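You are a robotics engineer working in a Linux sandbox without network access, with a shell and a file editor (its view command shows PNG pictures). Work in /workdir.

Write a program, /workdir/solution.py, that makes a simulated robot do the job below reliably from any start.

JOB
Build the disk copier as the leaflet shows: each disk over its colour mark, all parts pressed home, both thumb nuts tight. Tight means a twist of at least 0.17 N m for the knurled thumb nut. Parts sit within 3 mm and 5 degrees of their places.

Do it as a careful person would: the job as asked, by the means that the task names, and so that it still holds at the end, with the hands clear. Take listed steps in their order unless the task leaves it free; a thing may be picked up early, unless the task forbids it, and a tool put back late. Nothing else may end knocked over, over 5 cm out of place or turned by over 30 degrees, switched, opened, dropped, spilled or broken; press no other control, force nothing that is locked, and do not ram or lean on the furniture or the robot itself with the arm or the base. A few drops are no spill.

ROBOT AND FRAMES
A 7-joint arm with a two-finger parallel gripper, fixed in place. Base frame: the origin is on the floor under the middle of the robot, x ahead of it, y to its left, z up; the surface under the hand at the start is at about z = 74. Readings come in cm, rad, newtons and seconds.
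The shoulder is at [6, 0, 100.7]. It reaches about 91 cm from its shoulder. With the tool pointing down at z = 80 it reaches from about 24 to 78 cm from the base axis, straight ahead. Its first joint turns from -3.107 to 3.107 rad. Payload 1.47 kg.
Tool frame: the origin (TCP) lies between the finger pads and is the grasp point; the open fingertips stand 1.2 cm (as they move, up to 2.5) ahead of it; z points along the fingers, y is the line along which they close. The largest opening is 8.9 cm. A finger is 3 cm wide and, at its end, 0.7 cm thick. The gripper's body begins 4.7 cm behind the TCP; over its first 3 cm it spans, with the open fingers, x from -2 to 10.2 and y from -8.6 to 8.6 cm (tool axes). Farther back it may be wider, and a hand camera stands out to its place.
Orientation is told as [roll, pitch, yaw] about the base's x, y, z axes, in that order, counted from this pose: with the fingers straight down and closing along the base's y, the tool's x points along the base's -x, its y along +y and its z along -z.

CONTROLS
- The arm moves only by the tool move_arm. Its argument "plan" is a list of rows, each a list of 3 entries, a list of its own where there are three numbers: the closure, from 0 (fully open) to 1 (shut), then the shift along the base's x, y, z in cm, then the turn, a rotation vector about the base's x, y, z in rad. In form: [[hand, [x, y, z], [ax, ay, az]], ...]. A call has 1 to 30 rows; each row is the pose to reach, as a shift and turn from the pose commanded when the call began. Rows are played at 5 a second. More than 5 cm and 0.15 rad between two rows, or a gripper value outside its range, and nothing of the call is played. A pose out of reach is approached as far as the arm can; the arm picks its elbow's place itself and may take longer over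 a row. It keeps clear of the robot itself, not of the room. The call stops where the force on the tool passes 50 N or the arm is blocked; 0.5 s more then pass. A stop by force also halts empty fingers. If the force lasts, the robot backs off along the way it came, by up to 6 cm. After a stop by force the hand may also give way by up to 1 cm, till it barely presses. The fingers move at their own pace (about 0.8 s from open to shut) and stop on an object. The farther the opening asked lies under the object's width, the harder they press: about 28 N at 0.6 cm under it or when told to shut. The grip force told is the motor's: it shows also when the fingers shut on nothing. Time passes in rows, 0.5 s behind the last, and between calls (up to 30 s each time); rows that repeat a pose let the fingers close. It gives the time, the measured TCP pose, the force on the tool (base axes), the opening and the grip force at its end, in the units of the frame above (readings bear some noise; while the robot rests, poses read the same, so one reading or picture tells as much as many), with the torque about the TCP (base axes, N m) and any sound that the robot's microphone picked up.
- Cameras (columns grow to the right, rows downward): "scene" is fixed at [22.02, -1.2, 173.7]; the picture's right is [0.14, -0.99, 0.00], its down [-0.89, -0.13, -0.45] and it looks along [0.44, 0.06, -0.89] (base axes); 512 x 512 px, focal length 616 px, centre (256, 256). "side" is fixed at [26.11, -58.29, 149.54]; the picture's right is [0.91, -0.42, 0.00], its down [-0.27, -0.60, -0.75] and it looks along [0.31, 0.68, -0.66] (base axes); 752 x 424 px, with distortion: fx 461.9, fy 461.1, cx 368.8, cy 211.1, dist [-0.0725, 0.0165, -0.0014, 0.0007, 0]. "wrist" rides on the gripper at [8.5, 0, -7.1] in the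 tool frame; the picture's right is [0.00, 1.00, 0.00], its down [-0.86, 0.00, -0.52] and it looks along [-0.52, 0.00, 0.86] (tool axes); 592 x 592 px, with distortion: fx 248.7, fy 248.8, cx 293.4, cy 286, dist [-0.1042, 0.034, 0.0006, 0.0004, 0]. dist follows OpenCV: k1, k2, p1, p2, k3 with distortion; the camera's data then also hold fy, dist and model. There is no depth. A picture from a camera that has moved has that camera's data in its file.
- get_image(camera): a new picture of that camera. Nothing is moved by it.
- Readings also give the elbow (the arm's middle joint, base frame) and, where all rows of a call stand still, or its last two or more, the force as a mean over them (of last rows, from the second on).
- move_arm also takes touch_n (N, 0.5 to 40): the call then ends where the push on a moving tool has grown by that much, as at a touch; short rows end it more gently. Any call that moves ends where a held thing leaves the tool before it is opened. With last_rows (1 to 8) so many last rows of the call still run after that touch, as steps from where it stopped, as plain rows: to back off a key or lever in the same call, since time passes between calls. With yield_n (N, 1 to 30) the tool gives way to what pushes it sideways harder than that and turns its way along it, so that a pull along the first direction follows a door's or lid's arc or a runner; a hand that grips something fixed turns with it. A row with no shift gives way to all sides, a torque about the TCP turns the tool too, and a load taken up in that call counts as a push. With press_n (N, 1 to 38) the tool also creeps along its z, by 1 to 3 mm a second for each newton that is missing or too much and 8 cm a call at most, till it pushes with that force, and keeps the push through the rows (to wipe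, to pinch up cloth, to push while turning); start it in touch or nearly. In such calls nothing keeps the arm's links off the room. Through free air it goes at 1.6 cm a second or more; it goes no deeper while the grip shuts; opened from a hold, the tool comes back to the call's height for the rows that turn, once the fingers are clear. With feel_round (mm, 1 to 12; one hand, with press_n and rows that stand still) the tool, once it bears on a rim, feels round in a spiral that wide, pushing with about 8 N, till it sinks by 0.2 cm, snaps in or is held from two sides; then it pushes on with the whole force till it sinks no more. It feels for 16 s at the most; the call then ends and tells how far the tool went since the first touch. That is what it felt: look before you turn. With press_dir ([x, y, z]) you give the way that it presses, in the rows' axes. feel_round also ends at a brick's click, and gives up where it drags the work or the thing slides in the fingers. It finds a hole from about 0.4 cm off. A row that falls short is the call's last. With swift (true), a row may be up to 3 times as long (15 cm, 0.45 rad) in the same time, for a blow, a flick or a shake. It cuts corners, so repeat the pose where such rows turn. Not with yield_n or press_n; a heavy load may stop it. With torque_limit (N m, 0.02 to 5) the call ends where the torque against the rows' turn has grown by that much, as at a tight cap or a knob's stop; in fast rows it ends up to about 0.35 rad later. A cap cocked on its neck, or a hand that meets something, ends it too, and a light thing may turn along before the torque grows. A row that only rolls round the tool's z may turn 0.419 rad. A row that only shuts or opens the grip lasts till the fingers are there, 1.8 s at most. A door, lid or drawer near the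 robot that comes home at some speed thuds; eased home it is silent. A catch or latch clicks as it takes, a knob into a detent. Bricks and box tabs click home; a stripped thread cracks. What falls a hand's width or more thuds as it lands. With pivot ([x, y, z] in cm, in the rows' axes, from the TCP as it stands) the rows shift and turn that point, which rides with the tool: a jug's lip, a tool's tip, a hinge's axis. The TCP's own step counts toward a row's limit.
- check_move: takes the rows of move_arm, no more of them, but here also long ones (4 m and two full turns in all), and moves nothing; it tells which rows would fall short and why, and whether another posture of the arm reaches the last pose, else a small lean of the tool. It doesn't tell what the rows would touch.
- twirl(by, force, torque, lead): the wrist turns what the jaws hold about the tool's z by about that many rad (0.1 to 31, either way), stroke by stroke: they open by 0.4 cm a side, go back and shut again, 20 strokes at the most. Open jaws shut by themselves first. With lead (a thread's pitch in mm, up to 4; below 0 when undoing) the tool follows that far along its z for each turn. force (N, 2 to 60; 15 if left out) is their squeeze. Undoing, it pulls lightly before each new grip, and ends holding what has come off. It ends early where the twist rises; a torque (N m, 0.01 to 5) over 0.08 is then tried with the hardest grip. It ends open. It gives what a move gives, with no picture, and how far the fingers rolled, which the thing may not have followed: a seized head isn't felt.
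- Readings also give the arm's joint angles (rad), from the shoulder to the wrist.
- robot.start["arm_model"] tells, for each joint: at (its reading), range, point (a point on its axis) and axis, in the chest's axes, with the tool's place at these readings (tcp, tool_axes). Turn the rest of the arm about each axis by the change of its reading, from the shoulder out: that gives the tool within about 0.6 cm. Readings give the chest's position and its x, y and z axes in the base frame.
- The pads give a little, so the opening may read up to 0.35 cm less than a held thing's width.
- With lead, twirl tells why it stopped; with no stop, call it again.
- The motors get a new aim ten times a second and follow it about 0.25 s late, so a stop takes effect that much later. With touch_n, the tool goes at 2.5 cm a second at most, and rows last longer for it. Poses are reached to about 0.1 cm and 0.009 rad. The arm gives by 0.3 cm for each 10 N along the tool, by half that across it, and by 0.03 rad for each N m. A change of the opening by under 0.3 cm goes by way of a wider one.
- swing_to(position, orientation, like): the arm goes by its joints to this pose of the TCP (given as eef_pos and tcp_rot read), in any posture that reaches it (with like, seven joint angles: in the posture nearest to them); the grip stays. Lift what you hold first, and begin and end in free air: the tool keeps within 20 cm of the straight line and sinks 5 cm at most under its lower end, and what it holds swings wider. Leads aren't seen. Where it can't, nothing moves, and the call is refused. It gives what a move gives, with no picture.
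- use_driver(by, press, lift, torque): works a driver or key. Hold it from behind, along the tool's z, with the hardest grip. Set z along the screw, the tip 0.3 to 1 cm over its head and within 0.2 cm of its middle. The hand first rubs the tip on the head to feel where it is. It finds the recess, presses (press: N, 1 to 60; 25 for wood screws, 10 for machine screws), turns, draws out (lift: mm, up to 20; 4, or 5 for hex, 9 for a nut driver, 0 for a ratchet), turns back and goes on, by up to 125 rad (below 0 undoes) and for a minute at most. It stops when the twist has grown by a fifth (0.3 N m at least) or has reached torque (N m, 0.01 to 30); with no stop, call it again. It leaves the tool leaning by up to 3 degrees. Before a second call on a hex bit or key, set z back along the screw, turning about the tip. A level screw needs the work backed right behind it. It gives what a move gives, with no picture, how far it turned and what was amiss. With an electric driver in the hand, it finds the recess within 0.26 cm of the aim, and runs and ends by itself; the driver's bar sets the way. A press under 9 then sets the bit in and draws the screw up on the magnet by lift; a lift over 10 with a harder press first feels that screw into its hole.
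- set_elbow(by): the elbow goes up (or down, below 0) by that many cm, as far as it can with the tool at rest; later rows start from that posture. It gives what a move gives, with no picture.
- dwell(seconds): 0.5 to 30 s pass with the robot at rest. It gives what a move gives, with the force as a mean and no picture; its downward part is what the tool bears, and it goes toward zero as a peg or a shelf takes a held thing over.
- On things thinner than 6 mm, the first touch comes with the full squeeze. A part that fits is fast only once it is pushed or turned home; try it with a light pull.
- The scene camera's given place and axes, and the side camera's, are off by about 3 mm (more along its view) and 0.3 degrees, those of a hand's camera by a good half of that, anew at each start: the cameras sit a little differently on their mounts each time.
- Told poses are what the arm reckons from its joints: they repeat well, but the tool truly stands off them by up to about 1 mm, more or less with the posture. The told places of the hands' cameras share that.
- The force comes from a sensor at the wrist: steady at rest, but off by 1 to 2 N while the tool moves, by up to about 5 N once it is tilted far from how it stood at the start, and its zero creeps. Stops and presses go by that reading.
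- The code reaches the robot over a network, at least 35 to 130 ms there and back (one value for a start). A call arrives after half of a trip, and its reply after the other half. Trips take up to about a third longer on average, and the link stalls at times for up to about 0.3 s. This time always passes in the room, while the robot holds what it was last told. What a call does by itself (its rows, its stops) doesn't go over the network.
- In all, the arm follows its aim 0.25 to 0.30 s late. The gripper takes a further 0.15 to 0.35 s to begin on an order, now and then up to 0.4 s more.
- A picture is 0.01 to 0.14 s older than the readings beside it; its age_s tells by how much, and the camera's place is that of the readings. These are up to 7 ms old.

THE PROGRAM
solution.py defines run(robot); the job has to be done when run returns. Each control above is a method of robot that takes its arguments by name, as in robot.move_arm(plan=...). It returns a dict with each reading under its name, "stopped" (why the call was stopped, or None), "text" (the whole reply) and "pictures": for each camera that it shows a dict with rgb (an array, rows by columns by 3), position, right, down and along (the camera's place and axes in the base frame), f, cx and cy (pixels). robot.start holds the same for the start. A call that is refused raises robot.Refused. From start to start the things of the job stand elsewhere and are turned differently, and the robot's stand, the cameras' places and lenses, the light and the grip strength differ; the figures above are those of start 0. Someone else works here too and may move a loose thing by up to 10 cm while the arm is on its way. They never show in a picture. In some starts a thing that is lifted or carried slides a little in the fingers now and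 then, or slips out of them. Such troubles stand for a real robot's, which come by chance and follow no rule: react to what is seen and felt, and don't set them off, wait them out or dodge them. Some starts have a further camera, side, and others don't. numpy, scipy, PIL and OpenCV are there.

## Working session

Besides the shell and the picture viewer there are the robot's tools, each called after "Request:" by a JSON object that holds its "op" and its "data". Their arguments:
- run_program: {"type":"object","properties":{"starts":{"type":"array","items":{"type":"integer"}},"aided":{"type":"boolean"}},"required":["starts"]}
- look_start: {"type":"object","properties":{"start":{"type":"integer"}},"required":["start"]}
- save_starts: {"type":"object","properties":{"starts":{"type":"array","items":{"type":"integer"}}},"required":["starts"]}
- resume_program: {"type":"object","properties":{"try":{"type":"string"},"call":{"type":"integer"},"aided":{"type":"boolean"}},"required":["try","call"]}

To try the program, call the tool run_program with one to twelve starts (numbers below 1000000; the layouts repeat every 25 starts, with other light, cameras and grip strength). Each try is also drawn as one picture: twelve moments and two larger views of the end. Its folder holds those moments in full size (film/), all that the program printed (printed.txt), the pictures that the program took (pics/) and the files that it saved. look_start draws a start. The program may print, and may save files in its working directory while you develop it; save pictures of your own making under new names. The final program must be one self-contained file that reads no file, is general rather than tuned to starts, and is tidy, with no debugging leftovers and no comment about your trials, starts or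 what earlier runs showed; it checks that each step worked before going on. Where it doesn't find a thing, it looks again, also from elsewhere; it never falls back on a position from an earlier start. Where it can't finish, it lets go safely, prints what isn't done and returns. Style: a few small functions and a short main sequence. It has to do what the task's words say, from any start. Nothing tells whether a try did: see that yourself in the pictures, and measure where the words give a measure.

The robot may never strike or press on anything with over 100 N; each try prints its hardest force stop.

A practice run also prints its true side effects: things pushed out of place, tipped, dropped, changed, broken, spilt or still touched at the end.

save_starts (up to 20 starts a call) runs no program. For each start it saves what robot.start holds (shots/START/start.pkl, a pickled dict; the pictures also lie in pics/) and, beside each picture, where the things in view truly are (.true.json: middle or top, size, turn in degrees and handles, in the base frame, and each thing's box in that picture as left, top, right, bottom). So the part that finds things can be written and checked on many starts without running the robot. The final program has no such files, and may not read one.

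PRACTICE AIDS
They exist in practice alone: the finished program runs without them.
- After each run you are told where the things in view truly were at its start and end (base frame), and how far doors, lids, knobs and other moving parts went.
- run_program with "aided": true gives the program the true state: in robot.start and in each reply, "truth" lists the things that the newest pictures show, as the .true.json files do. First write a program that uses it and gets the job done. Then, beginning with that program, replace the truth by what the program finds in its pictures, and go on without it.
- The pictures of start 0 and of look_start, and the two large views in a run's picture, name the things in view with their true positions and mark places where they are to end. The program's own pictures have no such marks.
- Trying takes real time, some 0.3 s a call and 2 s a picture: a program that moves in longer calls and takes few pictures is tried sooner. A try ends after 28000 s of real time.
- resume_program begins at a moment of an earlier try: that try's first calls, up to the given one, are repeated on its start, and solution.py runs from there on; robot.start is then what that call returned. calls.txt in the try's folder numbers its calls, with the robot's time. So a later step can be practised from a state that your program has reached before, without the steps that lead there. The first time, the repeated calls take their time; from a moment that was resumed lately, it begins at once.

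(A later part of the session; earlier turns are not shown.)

```bash
cd /workdir && cat src/40_arm* src/50_plan*
```

```text
# ---------------------------------------------------------------- the arm

class Linkage:
    """The arm's kinematics, for many postures at once."""

    def __init__(self, start):
        model, chest = start["arm_model"], frame(start["chest position"], start["chest axes"])
        self.zero, self.limits = np.array(model["at"]), np.array(model["range"])
        self.points, self.axes = apply(chest, model["point"]), unit(np.array(model["axis"]) @ chest[:3, :3].T)
        self.tool = chest @ frame(model["tcp"], model["tool_axes"])
        pitch = self.axes[5]
        fore, wrist = (frame(self.points[5], [np.cross(pitch, along), pitch, along]) for along in self.axes[[4, 6]])
        self.links = union([box(5, 8, (-18, 5)).at(fore), box(8, 12, (-40, -14)).at(fore),
                            box((-12.2, 4.5), 5, (-6, 8)).at(wrist)])
        self.carriers = [4, 4, 5]

    def motions(self, joints):
        """How each link has moved since the start."""
        turns = Rotation.from_rotvec(((joints - self.zero)[..., None] * self.axes).reshape(-1, 3))
        steps = np.tile(np.eye(4), (len(joints), 7, 1, 1))
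        steps[..., :3, :3] = turns.as_matrix().reshape(-1, 7, 3, 3)
        steps[..., :3, 3] = self.points - np.einsum("njab,jb->nja", steps[..., :3, :3], self.points)
        for j in range(1, 7):
            steps[:, j] = steps[:, j - 1] @ steps[:, j]
        return steps

    def tools(self, joints):
        return self.motions(joints)[:, -1] @ self.tool

    def link_poses(self, joints):
        return self.motions(joints)[:, self.carriers] @ self.links.poses

    def solve(self, poses):
        """Postures with the elbow up for the tool's poses, and their margin to the limits (below 0: none)."""
        joints = np.tile([0, 0.5, 0, 1.4, 0, 1.2, 0.0], (len(poses), 1))
        joints[:, 0] = heading(poses[:, :3, 3] - 25 * poses[:, :3, 2] - self.points[0])
        joints[:, 6] = joints[:, 0] - heading(poses[:, :3, 0])
        for _ in range(10):
            motions = self.motions(joints)
            tools = motions[:, -1] @ self.tool
            axes = np.einsum("njab,jb->nja", motions[..., :3, :3], self.axes)
            points = np.einsum("njab,jb->nja", motions[..., :3, :3], self.points) + motions[..., :3, 3]
            slopes = np.concatenate([np.cross(axes, tools[:, None, :3, 3] - points) / 30, axes], axis=2)
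            slopes[:, 2] = 0
            error = np.c_[(poses - tools)[:, :3, 3] / 30, rotation_between(tools, poses)]
            step = slopes @ np.linalg.solve(slopes.swapaxes(1, 2) @ slopes + 1e-3 * np.eye(6), error[..., None])
            joints += np.clip(step[..., 0], -0.5, 0.5)
            joints[:, 3] = np.maximum(joints[:, 3], 0.55)
        joints[:, 6] = wrap(joints[:, 6])
        margins = np.c_[joints - self.limits[:, 0], self.limits[:, 1] - joints,
                        joints[:, 3] - 0.62, joints[:, 5] - 0.15, 1.9 - abs(joints[:, 4])]
        return joints, np.where(np.linalg.norm(error, axis=1) < 0.003, margins.min(1), -1)


def line(start, end, step=4.5):
    """The poses on the straight way from one pose to another."""
    way = step_between(start, end)
    count = int(max(np.linalg.norm(way[:3]) / step, np.linalg.norm(way[3:]) / 0.14)) + 1
    return np.array([twist(start[:3, 3], way * k / count) @ start for k in range(1, count + 1)])


def must(stopped):
    if stopped:
        raise Trouble(f"the arm was stopped: {stopped}")


class Arm:
    """The robot's controls, in terms of tool poses; aim is the pose last commanded."""

    def __init__(self, robot):
        self.robot, self.linkage = robot, Linkage(robot.start)
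        self.closure, self.mount, self.snaps = 0.0, np.eye(4), 0
        self.read(robot.start)
        self.aim, self.sure = self.pose, False

    def call(self, control, **arguments):
        try:
            return getattr(self.robot, control)(**arguments)
        except self.robot.Refused as refusal:
            raise Trouble(f"the robot refused: {refusal}") from refusal

    def read(self, reply):
        self.reply, self.joints, self.opening = reply, np.array(reply["joint angles"]), reply["opening"]
        self.pose = shift(reply["eef_pos"]) @ turn(Rotation.from_euler("xyz", reply["tcp_rot"]).as_rotvec()) @ DOWN
        self.snaps += "heard: snap" in reply["text"]
        return reply["stopped"]

    def follow(self, poses, **options):
        """Goes through the poses and comes to rest; tells why it stopped, if it did."""
        poses = [*poses, poses[-1], poses[-1]]
        for first in range(0, len(poses), 30):
            rows = poses[first:first + 30]
            plan = [[self.closure, *step_between(self.aim, row).reshape(2, 3).tolist()] for row in rows]
            stopped = self.read(self.call("move_arm", plan=plan, **options))
            if stopped:
                way = unit(step_between(self.aim, rows[-1]))
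                reached = twist(self.aim[:3, 3], way * (way @ step_between(self.aim, self.pose))) @ self.aim
                self.aim, self.sure = self.pose if "the measured one" in stopped else reached, False
                if "left the tool" in stopped:
                    raise Trouble("it slipped out of the fingers")
                return stopped
            self.aim = rows[-1]
        return None

    def move(self, pose, step=4.5, **options):
        return self.follow(line(self.aim, pose, step), **options)

    def rise(self, height, step=4.5, **options):
        return self.move(shift(0, 0, height) @ self.aim, step, **options)

    def twirl(self, angle, **options):
        stopped = self.read(self.call("twirl", by=angle, **options))
        self.aim, self.sure, self.closure = self.pose, False, 1 - self.opening / WIDEST
        return stopped

    def open(self, width):
        self.closure = float(np.clip(1 - width / WIDEST, 0, 1))
        self.follow([self.aim])

    def settle(self):
        """In free air: takes up the exact aim and the planned posture, by steps so small that the tool stays put."""
        planned = self.linkage.solve(self.aim[None])[0][0]
        angles = Rotation.from_matrix((self.aim @ DOWN)[:3, :3]).as_euler("xyz")
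        for _ in range(4):
            off = abs(planned - self.joints).max()
            if self.sure and off < 0.15:
                return
            like = self.joints + (planned - self.joints) * 0.3 / max(off, 0.3)
            try:
                reply = self.robot.swing_to(position=self.aim[:3, 3].tolist(), orientation=angles.tolist(), like=like.tolist())
            except self.robot.Refused:
                return
            if self.read(reply):
                self.aim, self.sure = self.pose, False
                must(reply["stopped"])
            self.sure = True

    def look(self):
        """A picture of the hand's camera."""
        hand = hand_solid(self.opening)
        picture = self.call("get_image", camera="wrist")["pictures"]["wrist"]
        return View(picture, Boxes(hand.poses[:-2], hand.halves[:-2]).at(self.pose)).correct(self.mount)


# ---------------------------------------------------------------- planning

REACH_IN, LET_GO = 0.8, 0.5      # how much wider than a part the fingers open to take it and to leave it


class Bench:
    """What is known of the things on the table; holders tells what each part stands in, slots where it came from."""

    def __init__(self):
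        self.poses, self.holders, self.slots, self.seats = {}, {}, {}, dict(SEATS)

    def solids(self, *without):
        things = [SHAPES[name].solid.at(pose) for name, pose in self.poses.items() if name not in without]
        return union([box(150, 150, (TABLE - 5, TABLE)), *things])

    def middle(self):
        """The frame on the table halfway from the rack to the tray."""
        rack, tray = self.poses["rack"], self.poses["tray"]
        return flat(*(rack + tray)[:2, 3] / 2, TABLE, heading((tray - rack)[:3, 3]))

    def seat(self, name):
        return self.poses["base"] @ flat(*self.seats[name][:4])

    def home(self, name):
        holder, slot = self.slots[name]
        return self.poses[holder] @ slot, holder

    def fitted(self, name):
        return self.holders.get(name) == "base"

    def astray(self, name):
        """Whether a part lies about, with no slot or out of it."""
        return name in LOOSE or self.holders[name] is None

    def put(self, name, pose, holder=None):
        self.poses[name], self.holders[name] = pose, holder

    def forget(self, *names):
        for name in names:
            self.poses.pop(name, None)
            self.holders.pop(name, None)

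    def neighbours(self, name, reach):
        """The loose parts within reach of a part, nearest first."""
        solid = SHAPES[name].solid.at(self.poses[name])
        gaps = {other: distances(SHAPES[other].solid.at(self.poses[other]).corners(), solid).min()
                for other in LOOSE if other != name and not self.fitted(other)}
        return sorted((other for other in gaps if gaps[other] < reach), key=gaps.get)

    def correct(self, name, pose):
        """Moves a thing together with all that stands in it."""
        change = pose @ inverse(self.poses[name])
        for other in self.poses:
            if name in (other, self.holders.get(other)):
                self.poses[other] = change @ self.poses[other]


def pinches(solid, axis, weight):
    """Ways to pinch a solid along an axis: its width, the tool's poses, and how poor a hold each one is."""
    low, high = solid.corners().min(0), solid.corners().max(0)
    half, closing = (high - low) / 2, np.eye(3)[axis]
    pad = np.array([(u, 0, -v) for u in np.arange(-1.35, 1.5, 0.3) for v in np.arange(0.1, 4.0, 0.2)])
    tips = []
    for angle in np.arange(48) * PI / 24:
        along = turn(angle * closing)[:3, :3] @ (X if axis == 2 else Z)
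        side = np.cross(closing, along)
        deep, wide = abs(along) @ half, abs(side) @ half
        depths = [d for d in (0.6, 0.8, 1.0, 1.25, 1.5, 1.8, 2.2, 2.6, 3.1, 3.7, 4.4, 5.2) if d < 2 * deep + 0.3]
        offsets = [s * k for s in (0.25, 0.5, 0.8, 1.1, 1.5, 2, 2.6, 3.4) if s < wide + 0.9 for k in (-1, 1)]
        pose = frame((low + high) / 2 - deep * along, [side, closing, along])
        tips += [pose @ shift(offset, 0, depth) for offset in [0] + offsets for depth in depths]
    tips = np.array(tips)
    touching = (distances(pad @ tips[:, :3, :3].swapaxes(1, 2) + tips[:, None, :3, 3], solid) == 0).any(-1)
    tips, touching = tips[touching.sum(1) > 3], touching[touching.sum(1) > 3]
    shares = touching / touching.sum(1, keepdims=True)
    middles = shares @ pad
    spread = np.sqrt(shares @ (pad ** 2).sum(1) - (middles ** 2).sum(1))
    lever = np.linalg.norm((np.einsum("nij,nj->ni", tips[:, :3, :3], middles) + tips[:, :3, 3] - weight)[:, :2], axis=1)
    depth = (touching * -pad[:, 2]).max(1) + (touching * (pad[:, 2] + 9)).max(1) - 8.8
    edge_on = half[axis] < 0.5
    hold = (0.8 + 0.7 * lever) / spread + 2 / depth + 0.4 * middles[:, 0] ** 2 + 1.5 * edge_on
    tools = tips @ shift(0, 0, -fingertip(2 * half[axis]))
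    return 2 * half[axis], np.concatenate([tools @ flip for flip in HALF_TURNS]), np.tile(hold, 2)


def lean_cost(tools):
    lean = np.arccos(np.clip(-tools[..., 2, 2], -1, 1))
    level = np.arcsin(np.clip(abs(tools[..., 2, 1]), 0, 1))
    return np.where((lean < 1.2) & (level < 0.9), lean + 2 * lean ** 2 + 3 * level, np.inf)


def tightness(linkage, tools, hand, rise, obstacles):
    """How cramped the arm is at each of the tool's poses and above them; inf where it cannot be there."""
    joints, margin = linkage.solve(tools)
    margin = np.minimum(margin, linkage.solve(shift(0, 0, rise) @ tools)[1])
    costs, able = np.full(len(tools), np.inf), margin > 0.04
    room = np.minimum(gap(tools[able, None] @ hand.poses, hand.halves, obstacles),
                      gap(linkage.link_poses(joints[able]), linkage.links.halves, obstacles) - 0.5)
    eyes, tips = (tools[able] @ LENS)[:, :3, 3], (tools[able] @ shift(3 * Z))[:, :3, 3]
    hidden = ray_hits(eyes + 2 * Z, tips - eyes, obstacles, -0.4) < 0.8
    cramp = 5 * np.maximum(0.3 - margin[able], 0) + 8 * np.maximum(0.55 - room, 0) ** 2 + hidden
    costs[able] = np.where(room > 0.08, cramp, np.inf)
    for height in (4, 8, 12):
        able = np.flatnonzero(costs < np.inf)
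        costs[able[gap(shift(0, 0, height) @ tools[able, None] @ hand.poses, hand.halves, obstacles, 0.1) < 0.08]] = np.inf
    return costs


def grasps_of(name):
    shape = SHAPES[name]
    grasps = [pinches(solid, axis, middle_of(shape)) for solid, axis in shape.grips]
    if name in NUTS:
        return [(width, np.concatenate([k @ tools for k in shape.alike]), np.tile(hold, len(shape.alike)))
                for width, tools, hold in grasps]
    return grasps


def turning_grasps():
    """The grasps in which a nut lies on the tool's axis."""
    tools = np.array([flat(0, 0, 0.2 + fingertip(2.4), k * PI / 12) @ DOWN for k in range(24)])
    return [(2.4, tools, np.zeros(24))]


Plan = namedtuple("Plan", "cost tool width goal")      # tool: its pose in the part's frame; goal: a number


def plan_carry(linkage, bench, name, grasps, goals, drawbacks, rise):
    """The best grasp with which a part can be taken from where it is to one of the goals."""
    shape, now, obstacles = SHAPES[name], bench.poses[name], bench.solids(name)
    best = Plan(np.inf, None, 0, None)
    for width, tools, hold in grasps:
        taking, leaving = hand_solid(width, width + REACH_IN), hand_solid(width, width + LET_GO)
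        snug = hand_solid(width + 0.1)
        hold = hold + lean_cost(now @ tools)
        tools, hold = tools[hold < best.cost], hold[hold < best.cost]
        pairs = hold[:, None] + lean_cost(goals @ tools[:, None]) + drawbacks
        order, pick = np.argsort(pairs, axis=None), np.full(len(tools), np.nan)
        for first in range(0, len(order), 150):
            batch = order[first:first + 150]
            if pairs.flat[batch[0]] >= best.cost:
                break
            grasp, goal = np.divmod(batch, len(goals))
            new = np.unique(grasp[np.isnan(pick[grasp])])
            if len(new):
                fits = gap(tools[new, None] @ snug.poses, snug.halves, shape.solid) > 0
                pick[new] = np.where(fits, tightness(linkage, now @ tools[new], taking, 4, obstacles), np.inf)
            costs = pairs.flat[batch] + pick[grasp]
            hopeful = costs < best.cost
            if hopeful.any():
                costs[hopeful] += tightness(linkage, goals[goal[hopeful]] @ tools[grasp[hopeful]], leaving, rise, obstacles)
                k = costs.argmin()
                if costs[k] < best.cost:
                    best = Plan(costs[k], tools[grasp[k]], width, goal[k])
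    return best


def free_spots(bench, name, shoulder):
    """A few points with much room round them, on the tray and on the table between it and the rack."""
    spots = np.r_[apply(bench.middle(), list(itertools.product(range(-16, 17, 2), range(-16, 5, 2), [0]))),
                  apply(bench.poses["tray"], list(itertools.product((-3, 0, 3), range(-9, 1, 3), [SLAB])))]
    things = bench.solids(name)
    higher = things.corners()[:, 2].reshape(-1, 8).max(1) > spots[:, 2:] + 0.2
    room = np.where(higher, distances(spots + 0.5 * Z, things), np.inf).min(1)
    merit = np.minimum(room, 10) - 0.1 * abs(np.linalg.norm((spots - shoulder)[:, :2], axis=1) - 52)
    chosen = []
    for k in np.argsort(-merit):
        if not chosen or merit[k] > 2.5 and np.linalg.norm(spots[k] - chosen, axis=1).min() > 7:
            chosen.append(spots[k])
    return chosen[:6]


def steady(shape, attitude):
    """Whether a shape stays as it is laid down in an attitude."""
    corners = apply(attitude, shape.solid.corners() - middle_of(shape))
    feet = corners[corners[:, 2] < corners[:, 2].min() + 0.1, :2]
    return min(feet.max(0).min(), -feet.min(0).max()) > 0.45


def resting_places(bench, name, shoulder):
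    """Groups of poses in which a part may be left, with their holder: its slot, upright, on its side, upside down."""
    shape = SHAPES[name]
    if name in bench.slots:
        pose, holder = bench.home(name)
        yield pose @ np.array(shape.alike), holder
    spots, spins = free_spots(bench, name, shoulder), shape.alike[:3 if name in NUTS else 1]
    for attitudes in (ATTITUDES[:1], ATTITUDES[1:5], ATTITUDES[5:]):
        ways = [turn(k * PI / 4 * Z) @ attitude @ spin
                for attitude in attitudes if steady(shape, attitude) for spin in spins for k in range(8)]
        if ways:
            yield np.array([resting(shape, spot, way) for spot in spots for way in ways]), None


def righting_costs(linkage, bench, name, poses):
    """How cramped the arm would be on taking a part from each of the poses so as to stand it up; inf where it has no room."""
    shape, obstacles = SHAPES[name], bench.solids(name)
    costs = np.where(gap(shift(0.3 * Z) @ poses[:, None] @ shape.solid.poses, shape.solid.halves, obstacles) > 0.1, 0, np.inf)
    if poses[0, 2, 2] > 0.9:
        return costs
    tools = [flat(*apply(pose, top_of(shape))[:2], apply(pose, middle_of(shape))[2], heading(pose[:3, 2] + 0.01 * pose[:3, 0]))
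             @ turn(0.9 * Y) @ shift(4.3 * Z) @ DOWN @ flip for pose in poses for flip in HALF_TURNS]
    return costs + tightness(linkage, np.array(tools), hand_solid(3, 4), 4, obstacles).reshape(-1, 2).min(1)


def raised(linkage, pose, level):
    """The pose lifted to a level, and drawn in as far as it takes to reach it there."""
    inward = unit((linkage.points[0] - pose[:3, 3]) * (1, 1, 0))
    poses = np.array([shift(k * inward + max(level - pose[2, 3], 0) * Z) @ pose for k in range(0, 30, 2)])
    return poses[np.argmax(linkage.solve(poses)[1] > 0.02)]


def plan_way(linkage, start, end, carried, obstacles):
    """Poses that lead the tool, with the solid that it carries, clear of the obstacles to the end."""
    best, lowest = None, min(start[2, 3], end[2, 3])
    for level in lowest + np.arange(0, 45, 4):
        a, b = raised(linkage, start, level), raised(linkage, end, level)
        ends, margins = linkage.solve(np.array([a, b]))
        if margins.min() < -0.9:
            continue
        for count in range(1, 150):
            joints = np.linspace(*ends, count + 1)
            swing = linkage.tools(joints)
            if (np.linalg.norm(np.diff(swing[:, :3, 3], axis=0), axis=1).max() < 4.5
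                    and np.linalg.norm(rotation_between(swing[:-1], swing[1:]), axis=1).max() < 0.14):
                break
        up, down = line(start, a), line(b, end)
        sides = np.concatenate([up, down])
        room = min(gap(swing[:, None] @ carried.poses, carried.halves, obstacles, 3).min(),
                   gap(linkage.link_poses(joints), linkage.links.halves, obstacles, 3).min(),
                   3 + 20 * gap(sides[:, None] @ carried.poses, carried.halves, obstacles).min())
        if best is None or room > best[0]:
            best = room, np.concatenate([up, swing[1:-1], [b], down])
        if room > 2.9:
            break
    if best is None or best[0] < 0.5:
        raise Trouble("there is no clear way for the arm")
    return best[1]
```

```bash
cd /workdir && cat src/55_scout*
```

```text
# ---------------------------------------------------------------- looking round

HIGH = 31      # a height of the tool over the table at which it clears all that stands there
ALL_ROUND = (0.8, 2.4, 3.9, 5.5)


def viewpoint(target, distance, yaw, lean=0.0):
    """The tool's pose from which the hand's camera has a point in the middle of its picture."""
    return shift(target) @ turn(yaw * Z) @ DOWN @ turn(lean * Y) @ shift(-apply(LENS, distance * Z))


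def solve_mount(views, fits, base):
    """The camera's offset and the one pose of the base that agree best with its poses in the views."""
    points = np.array(list(itertools.product((-11, -4, 4, 11), (-4.5, 4.5), (0, 3))) + [(-12, 0, 13), (12, 0, 13)])
    seen = [view.project(apply(pose, points)) for view, pose in zip(views, fits)]

    def poses(x):
        return shift(x[:3]) @ turn(x[3:6]), base @ flat(x[6], x[7], 0, x[8])

    def errors(x):
        mount, pose = poses(x)
        misses = [view.correct(mount).project(apply(pose, points)) - pixels for view, pixels in zip(views, seen)]
        return np.r_[np.ravel(misses), x[:3] / (0.2, 0.2, 0.5), x[3:6] / 0.004]

    return poses(optimize.least_squares(errors, np.zeros(9), loss="soft_l1", f_scale=0.5).x)


class Scout:
    """Moves the arm through free air and finds things."""

    def __init__(self, robot):
        self.arm, self.bench, self.white = Arm(robot), Bench(), None
        self.linkage = self.arm.linkage
        self.shoulder = self.linkage.points[0]
        self.held, self.grasp = None, None      # the part in the hand, and its pose in the tool frame
        self.lost = None      # the last known pose of a part that has gone missing
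        scene = View(robot.start["pictures"]["scene"])
        self.centre = scene.eye + scene.pose[:3, 2] * (TABLE - scene.eye[2]) / scene.pose[2, 2]

    def carried(self):
        hand = hand_solid(self.arm.opening)
        return union([hand, SHAPES[self.held].solid.at(self.grasp)]) if self.held else hand

    def travel(self, pose):
        must(self.arm.follow(plan_way(self.linkage, self.arm.aim, pose, self.carried(), self.bench.solids(self.held))))
        self.arm.settle()

    def overhead(self, pose):
        """The tool's pose raised till all that it carries is higher than the posts."""
        lowest = span(self.carried().at(pose))[0]
        return raised(self.linkage, pose, pose[2, 3] + TABLE + STUD_TOP + 1.5 - lowest)

    def look_round(self, target, distance, sides, *without):
        """Views of a point from some sides, told from the way out from the robot, as far as the arm gets there."""
        views, hand, obstacles = [], self.carried(), self.bench.solids(self.held)
        ways = sorted(itertools.product((1, 1.25, 1.5), (0, -0.3, 0.3), (0, 0.25, 0.5, -0.25, -0.45)),
                      key=lambda way: 2 * way[0] + 0.5 * abs(way[1]) + abs(way[2]))
        for side in heading(target - self.shoulder) + np.array(sides):
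            poses = np.array([viewpoint(target, k * distance, side + yaw, lean) for k, yaw, lean in ways])
            eyes = (poses @ LENS)[:, :3, 3]
            clear = ray_hits(eyes, target - eyes, self.bench.solids(self.held, *without)) > 0.93
            joints, margins = self.linkage.solve(poses)
            room = np.minimum(gap(poses[:, None] @ hand.poses, hand.halves, obstacles, 3),
                              gap(self.linkage.link_poses(joints), self.linkage.links.halves, obstacles, 3))
            for pose in poses[clear & (margins > 0.1) & (room > 2.9)][:1]:
                self.travel(pose)
                views.append(self.arm.look())
        return views

    def sweep(self, radius):
        """Views from an arc high over the place that the scene camera looks at."""
        views = []
        for angle in heading(self.centre - self.shoulder) + 0.3 * np.arange(-3, 4):
            self.travel(flat(*self.shoulder[:2], TABLE + HIGH, angle) @ flat(radius, 0, 0, PI / 2) @ DOWN)
            views.append(self.arm.look())
        self.white = white_of(views)
        return views

    def sights(self, colour, views, *without):
        """The views with their layers for a colour; what is known and is no mere floor is left out of them."""
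        covers = [SHAPES[name].solid.at(pose) for name, pose in self.bench.poses.items()
                  if name not in ("rack", "tray", "top bar", "bar rests", *without)]
        return [(view, colour_layers(view, colour, self.white, covers)) for view in views]

    def colour_order(self, views, places, *without):
        """For each of the disks' colours the place that has it, and how clearly they show."""
        table = np.array([colour_at(places, self.sights(colour, views, *without)).mean(1) for colour in DISK_COLOURS])
        order = optimize.linear_sum_assignment(-table)[1]
        return order, table[range(6), order].mean()

    def refit(self, name, views, doubt, searches=(1.0, 0.3)):
        if self.held:
            self.bench.poses[self.held] = self.arm.pose @ self.grasp
        return fit(SHAPES[name], self.bench.poses[name], views, self.bench.solids(name), doubt, searches=searches)

    def shown_at(self, name, pose, views, least):
        """The pose, near the given one, at which the views show a part's edges and some of its colour; None if they do not."""
        shape, others = SHAPES[name], self.bench.solids(name)
        match = fit(shape, pose, views, others, loose(0.15, 0.02, 0.4, 0.02))
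        points = apply(match.pose, probes(shape)[2])
        tints = np.concatenate([sample(layers, view.project(points))[view.shows(points, others), 0]
                                for view, layers in self.sights(shape.colour, views, *self.bench.poses)])
        return match.pose if match.share > least and tints.sum() > 0.05 * len(tints) else None

    def confirm(self, name, views, doubt):
        """Corrects a thing's pose from the views; it is trouble if they do not show it there."""
        match = self.refit(name, views, doubt)
        if match.share < 0.35:
            raise Trouble(f"the {name} is not where it was")
        self.bench.correct(name, match.pose)

    def sight(self, name, views, slack):
        """Corrects a part's pose from the views, by way of the rack or tray if it stands in one."""
        holder = self.bench.holders.get(name)
        if holder in ("rack", "tray"):
            self.confirm(holder, views, loose(slack, 0.05 * slack, 0.001))
            self.confirm(name, views, loose(0.05, 0.002, 0.01, 0.005))
        else:
            self.confirm(name, views, loose(slack, 0.15 * slack))

    def find_standing(self, name, views, centre, reach, floor=TABLE, part=None):
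        """The two ways round in which a large flat thing, or a part of it, may stand where its colour shows."""
        shape = SHAPES[name] if part is None else SHAPES[name]._replace(solid=part)
        points = lattice(centre, reach, [floor - centre[2, 3] + 2 * shape.solid.halves[0, 2]], 1.0)
        pose, merit = search(shape, self.sights(shape.colour, views), points, self.bench.solids(name), shift(floor * Z))
        if merit < 0.35:
            raise Trouble(f"the {name} was not found")
        middle = shape.solid.poses[0]
        return [pose @ middle @ half @ inverse(middle) for half in HALF_TURNS]

    def find_holders(self, views):
        """Finds the tray and the rack, and what stands in their slots."""
        bench, dots = self.bench, np.outer(np.linspace(-0.5, 0.5, 5), Y)
        stick = apply(SLOTS["boot stick"][1], top_of(SHAPES["boot stick"]) + dots)[None]
        tabs = np.array([apply(slot, top_of(SHAPES["red disk"]) + dots) for slot in DISK_SLOTS])
        purple = self.sights("purple", views)
        bench.put("tray", max(self.find_standing("tray", views, shift(self.centre), 55),
                              key=lambda pose: colour_at(apply(pose, stick), purple).mean()))
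        bench.put("rack", max(self.find_standing("rack", views, shift(self.centre), 55, part=RACK_FRONT),
                              key=lambda pose: self.colour_order(views, apply(pose, tabs))[1]))
        for name in ("tray", "rack"):
            self.confirm(name, views, loose(0.6, 0.04, 0.001))
        order, clearness = self.colour_order(views, apply(bench.poses["rack"], tabs))
        if clearness < 0.35:
            raise Trouble("the disks were not found")
        disks = {f"{colour} disk": ("rack", DISK_SLOTS[k]) for colour, k in zip(DISK_COLOURS, order)}
        bench.slots.update({**SLOTS, **disks})
        for name in bench.slots:
            bench.put(name, *bench.home(name))

    def find_base(self, views):
        fits = [fit(SHAPES["base"], pose, views, self.bench.solids("base"), loose(0.6, 0.04, 0.001))
                for pose in self.find_standing("base", views, self.bench.middle(), 30)]
        best = max(fits, key=lambda match: match.share + self.colour_order(views, apply(match.pose, MARKS))[1])
        self.bench.put("base", best.pose)

    def find_bar(self, views):
        bench = self.bench
        bench.put("top bar", self.find_standing("top bar", views, bench.middle(), 30, TABLE + RESTS)[0])
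        self.confirm("top bar", views, loose(0.6, 0.04))
        bench.put("bar rests", bench.poses["top bar"])
        bench.slots["top bar"] = ("bar rests", np.eye(4))

    def find_others(self, names, views):
        """Finds things that are no part of the job, where they are there, so as to keep clear of them."""
        middle = self.bench.middle()
        for name in names:
            shape, yaws = SHAPES[name], heading(middle[:3, 0]) + np.array([-1, 1]) * (PI if name == "cell holder" else 0.3)
            points = lattice(middle, 75, [13], 1.5) if name in LEAFLETS else lattice(middle @ shift(50, 0, 0), 22, [1.5], 0.7)
            pose, merit = search(shape, self.sights(shape.colour, views), points, self.bench.solids(), shift(TABLE * Z), yaws)
            if merit > (0.35 if name in LEAFLETS else 0.25):
                self.bench.put(name, pose)

    def calibrate(self):
        """Finds how the hand's camera sits on its mount, from views of the base all round."""
        base = self.bench.poses["base"]
        views = self.look_round(apply(base, 3 * Z), 28, (0.6, 1.8, 3.1, 4.3, 5.5), "base")
        fits = [self.refit("base", [view], loose(0.5, 0.03, 0.3, 0.01)) for view in views]
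        clear = [(view, match.pose) for view, match in zip(views, fits) if match.share > 0.4]
        if len(clear) < 3:
            raise Trouble("the base does not show clearly")
        self.arm.mount, self.bench.poses["base"] = solve_mount(*zip(*clear), base)
        return views

    def guess(self, name, views, barred):
        """The point at which a part most likely lies: anywhere on the bench, or ever farther round where it was lost."""
        shape, bar, others = SHAPES[name], self.bench.poses["bar rests"], union([self.bench.solids(), *barred])
        sights = self.sights(shape.colour, views)
        if name in LOOSE:
            points = lattice(self.bench.middle() @ shift(12, -4, 0), (43, 32), (0.7, 1.7, 2.7), 0.7)
        else:
            points = lattice(shift(self.lost[:2, 3], TABLE), 5 + 7 * len(barred), (0.7, 2.3, 4.5, 7), 0.7)
        found = [search(shape, sights, points, others)]
        if name == "power module":      # it hardly shows on the dark bar
            found.append(search(shape, sights, lattice(bar, (13, 2.4), [1.5], 0.3), others, shift(0, 0, bar[2, 3] + 0.6)))
        return apply(max(found, key=lambda entry: entry[1])[0], middle_of(shape))

    def identify(self, names, spot, views):
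        """Which of some parts of one colour lies at a spot, and how; None if none of them does."""
        sights, solids = self.sights(SHAPES[names[0]].colour, views), self.bench.solids()
        starts = lattice(shift(spot + 0.6 * Z), 0.7, [0], 0.7).reshape(-1, 3)
        floors = np.unique((starts[:, 2] - ray_hits(starts, -Z, solids)).round(1))
        found = {name: locate(SHAPES[name], spot, sights, solids, floors) for name in names}
        name = max(found, key=lambda name: found[name][0])
        merit, pose = found[name]
        if merit > 1.25 or name not in LOOSE and self.shown_at(name, pose, views, 0.62) is not None:
            return name, pose
        return None

    def find_loose(self, names, views):
        """Finds parts that lie about, by their colours in the views, and makes sure of each from close by."""
        missing, barred = list(names), [cylinder(24, (TABLE - 5, TABLE + HIGH))]
        while missing and len(barred) < 7:
            shape = SHAPES[missing[0]]
            spot = self.guess(missing[0], views, barred)
            close = self.look_round(spot, min(15.5 + 2.2 * shape.solid.halves.max(), 29), ALL_ROUND)
            alike = [name for name in missing if SHAPES[name].colour == shape.colour and name != NUTS[NUTS[0] in missing]]
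            found = self.identify(alike, spot, close) if close else None
            if found:
                self.bench.put(*found)
                missing.remove(found[0])
            else:
                barred.append(box(1.5, 1.5, 5).at(shift(spot)))
                views = close + (self.overview() if missing[0] in LOOSE else views)
        if missing:
            raise Trouble(f"the {missing[0]} was not found")

    def overview(self):
        """Views of the whole bench from above."""
        places = apply(self.bench.middle(), [(-4, -12, 0), (-4, 10, 0), (16, 10, 0), (36, 12, 0), (36, -12, 0), (16, -14, 0)])
        return [view for k, place in enumerate(places) for view in self.look_round(place + 3 * Z, 32, [(0.7, -0.7)[k % 2]])]

    def find_parts(self, views):
        """Finds anew the loose parts that are not yet fitted; the fan may stand in a slot of the tray."""
        bench, slot = self.bench, self.bench.poses["tray"] @ FAN_SLOT
        names = [name for name in LOOSE if not bench.fitted(name)]
        bench.forget(*names)
        if "fan" in names and colour_at(lattice(slot, (0, 2), (3, 4, 5), 1), self.sights("black", views)).mean() > 0.55:
            bench.put("fan", slot, "tray")
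        self.find_loose([name for name in names if name not in bench.poses], views)

    def read_marks(self, views):
        order, clearness = self.colour_order(views, apply(self.bench.poses["base"], MARKS), "base")
        if clearness < 0.3:
            raise Trouble("the colour marks do not show")
        for colour, k in zip(DISK_COLOURS, order):
            self.bench.seats[f"{colour} disk"] = SEATS[f"{colour} disk"]._replace(x=DISK_X[k])

    def survey(self, radius):
        """Finds all the things of the job."""
        self.arm.open(WIDEST)
        self.travel(raised(self.linkage, self.arm.aim, TABLE + HIGH))
        self.bench = Bench()
        views = self.sweep(radius)
        for find in (self.find_holders, self.find_bar, self.find_base):
            find(views)
        self.find_others(LEAFLETS, views)
        close = self.calibrate()
        self.read_marks(close)
        views = [view.correct(self.arm.mount) for view in views + close] + self.overview()
        for name in ("tray", "rack", "top bar"):
            self.confirm(name, views, loose(0.3, 0.02, 0.001))
        self.find_others(("battery", "cell holder"), views)
        self.find_parts(views)

    def get_bearings(self):
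        """Surveys the bench, and again from elsewhere if something is not found."""
        for radius in (56, 50, 61):
            try:
                return self.survey(radius)
            except Trouble as trouble:
                print(f"Looking again: {trouble}.")
        raise Trouble("the things of the job were not all found")

    def find_moved(self, name, views):
        """Makes sure of a large thing's pose, and looks for it round about if it is not there."""
        shape, was = SHAPES[name], self.bench.poses[name]
        if self.refit(name, views, loose(0.5, 0.03, 0.001)).share < 0.35:
            inside = [other for other, holder in self.bench.holders.items() if holder == name]
            points = lattice(was, 14, [2 * shape.solid.halves[0, 2]], 1.0)
            sights, others = self.sights(shape.colour, views, name, *inside), self.bench.solids(name, *inside)
            self.bench.correct(name, search(shape, sights, points, others, was, (-0.8, 0.8))[0])
        self.confirm(name, views, loose(0.6, 0.04, 0.001))

    def look_for(self, name, pose, holder):
        """Looks from several sides whether a part is at a pose, or near it, and notes it there if so; returns the views."""
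        self.bench.put(name, pose, holder)
        views = self.look_round(apply(pose, top_of(SHAPES[name])), 22, ALL_ROUND, name)
        self.bench.forget(name)
        pose = self.shown_at(name, pose, views, 0.54) if views else None
        if pose is not None:
            self.bench.put(name, pose, holder)
        return views

    def look_again(self, name):
        """Finds out where things are now, and a part that has given trouble above all."""
        bench, views = self.bench, self.overview()
        for large in ("base", "tray", "rack"):
            self.find_moved(large, views)
        self.lost = bench.poses.get(name, self.lost)
        bench.forget(name)
        for pose, holder in ([] if name in LOOSE else [bench.home(name)]) + [(bench.seat(name), "base")]:
            if name not in bench.poses and np.linalg.norm((pose - self.lost)[:2, 3]) < 15:
                views = views + self.look_for(name, pose, holder)
        if name not in bench.poses and name not in LOOSE:
            self.find_loose([name], views)
        self.find_parts(views)
```

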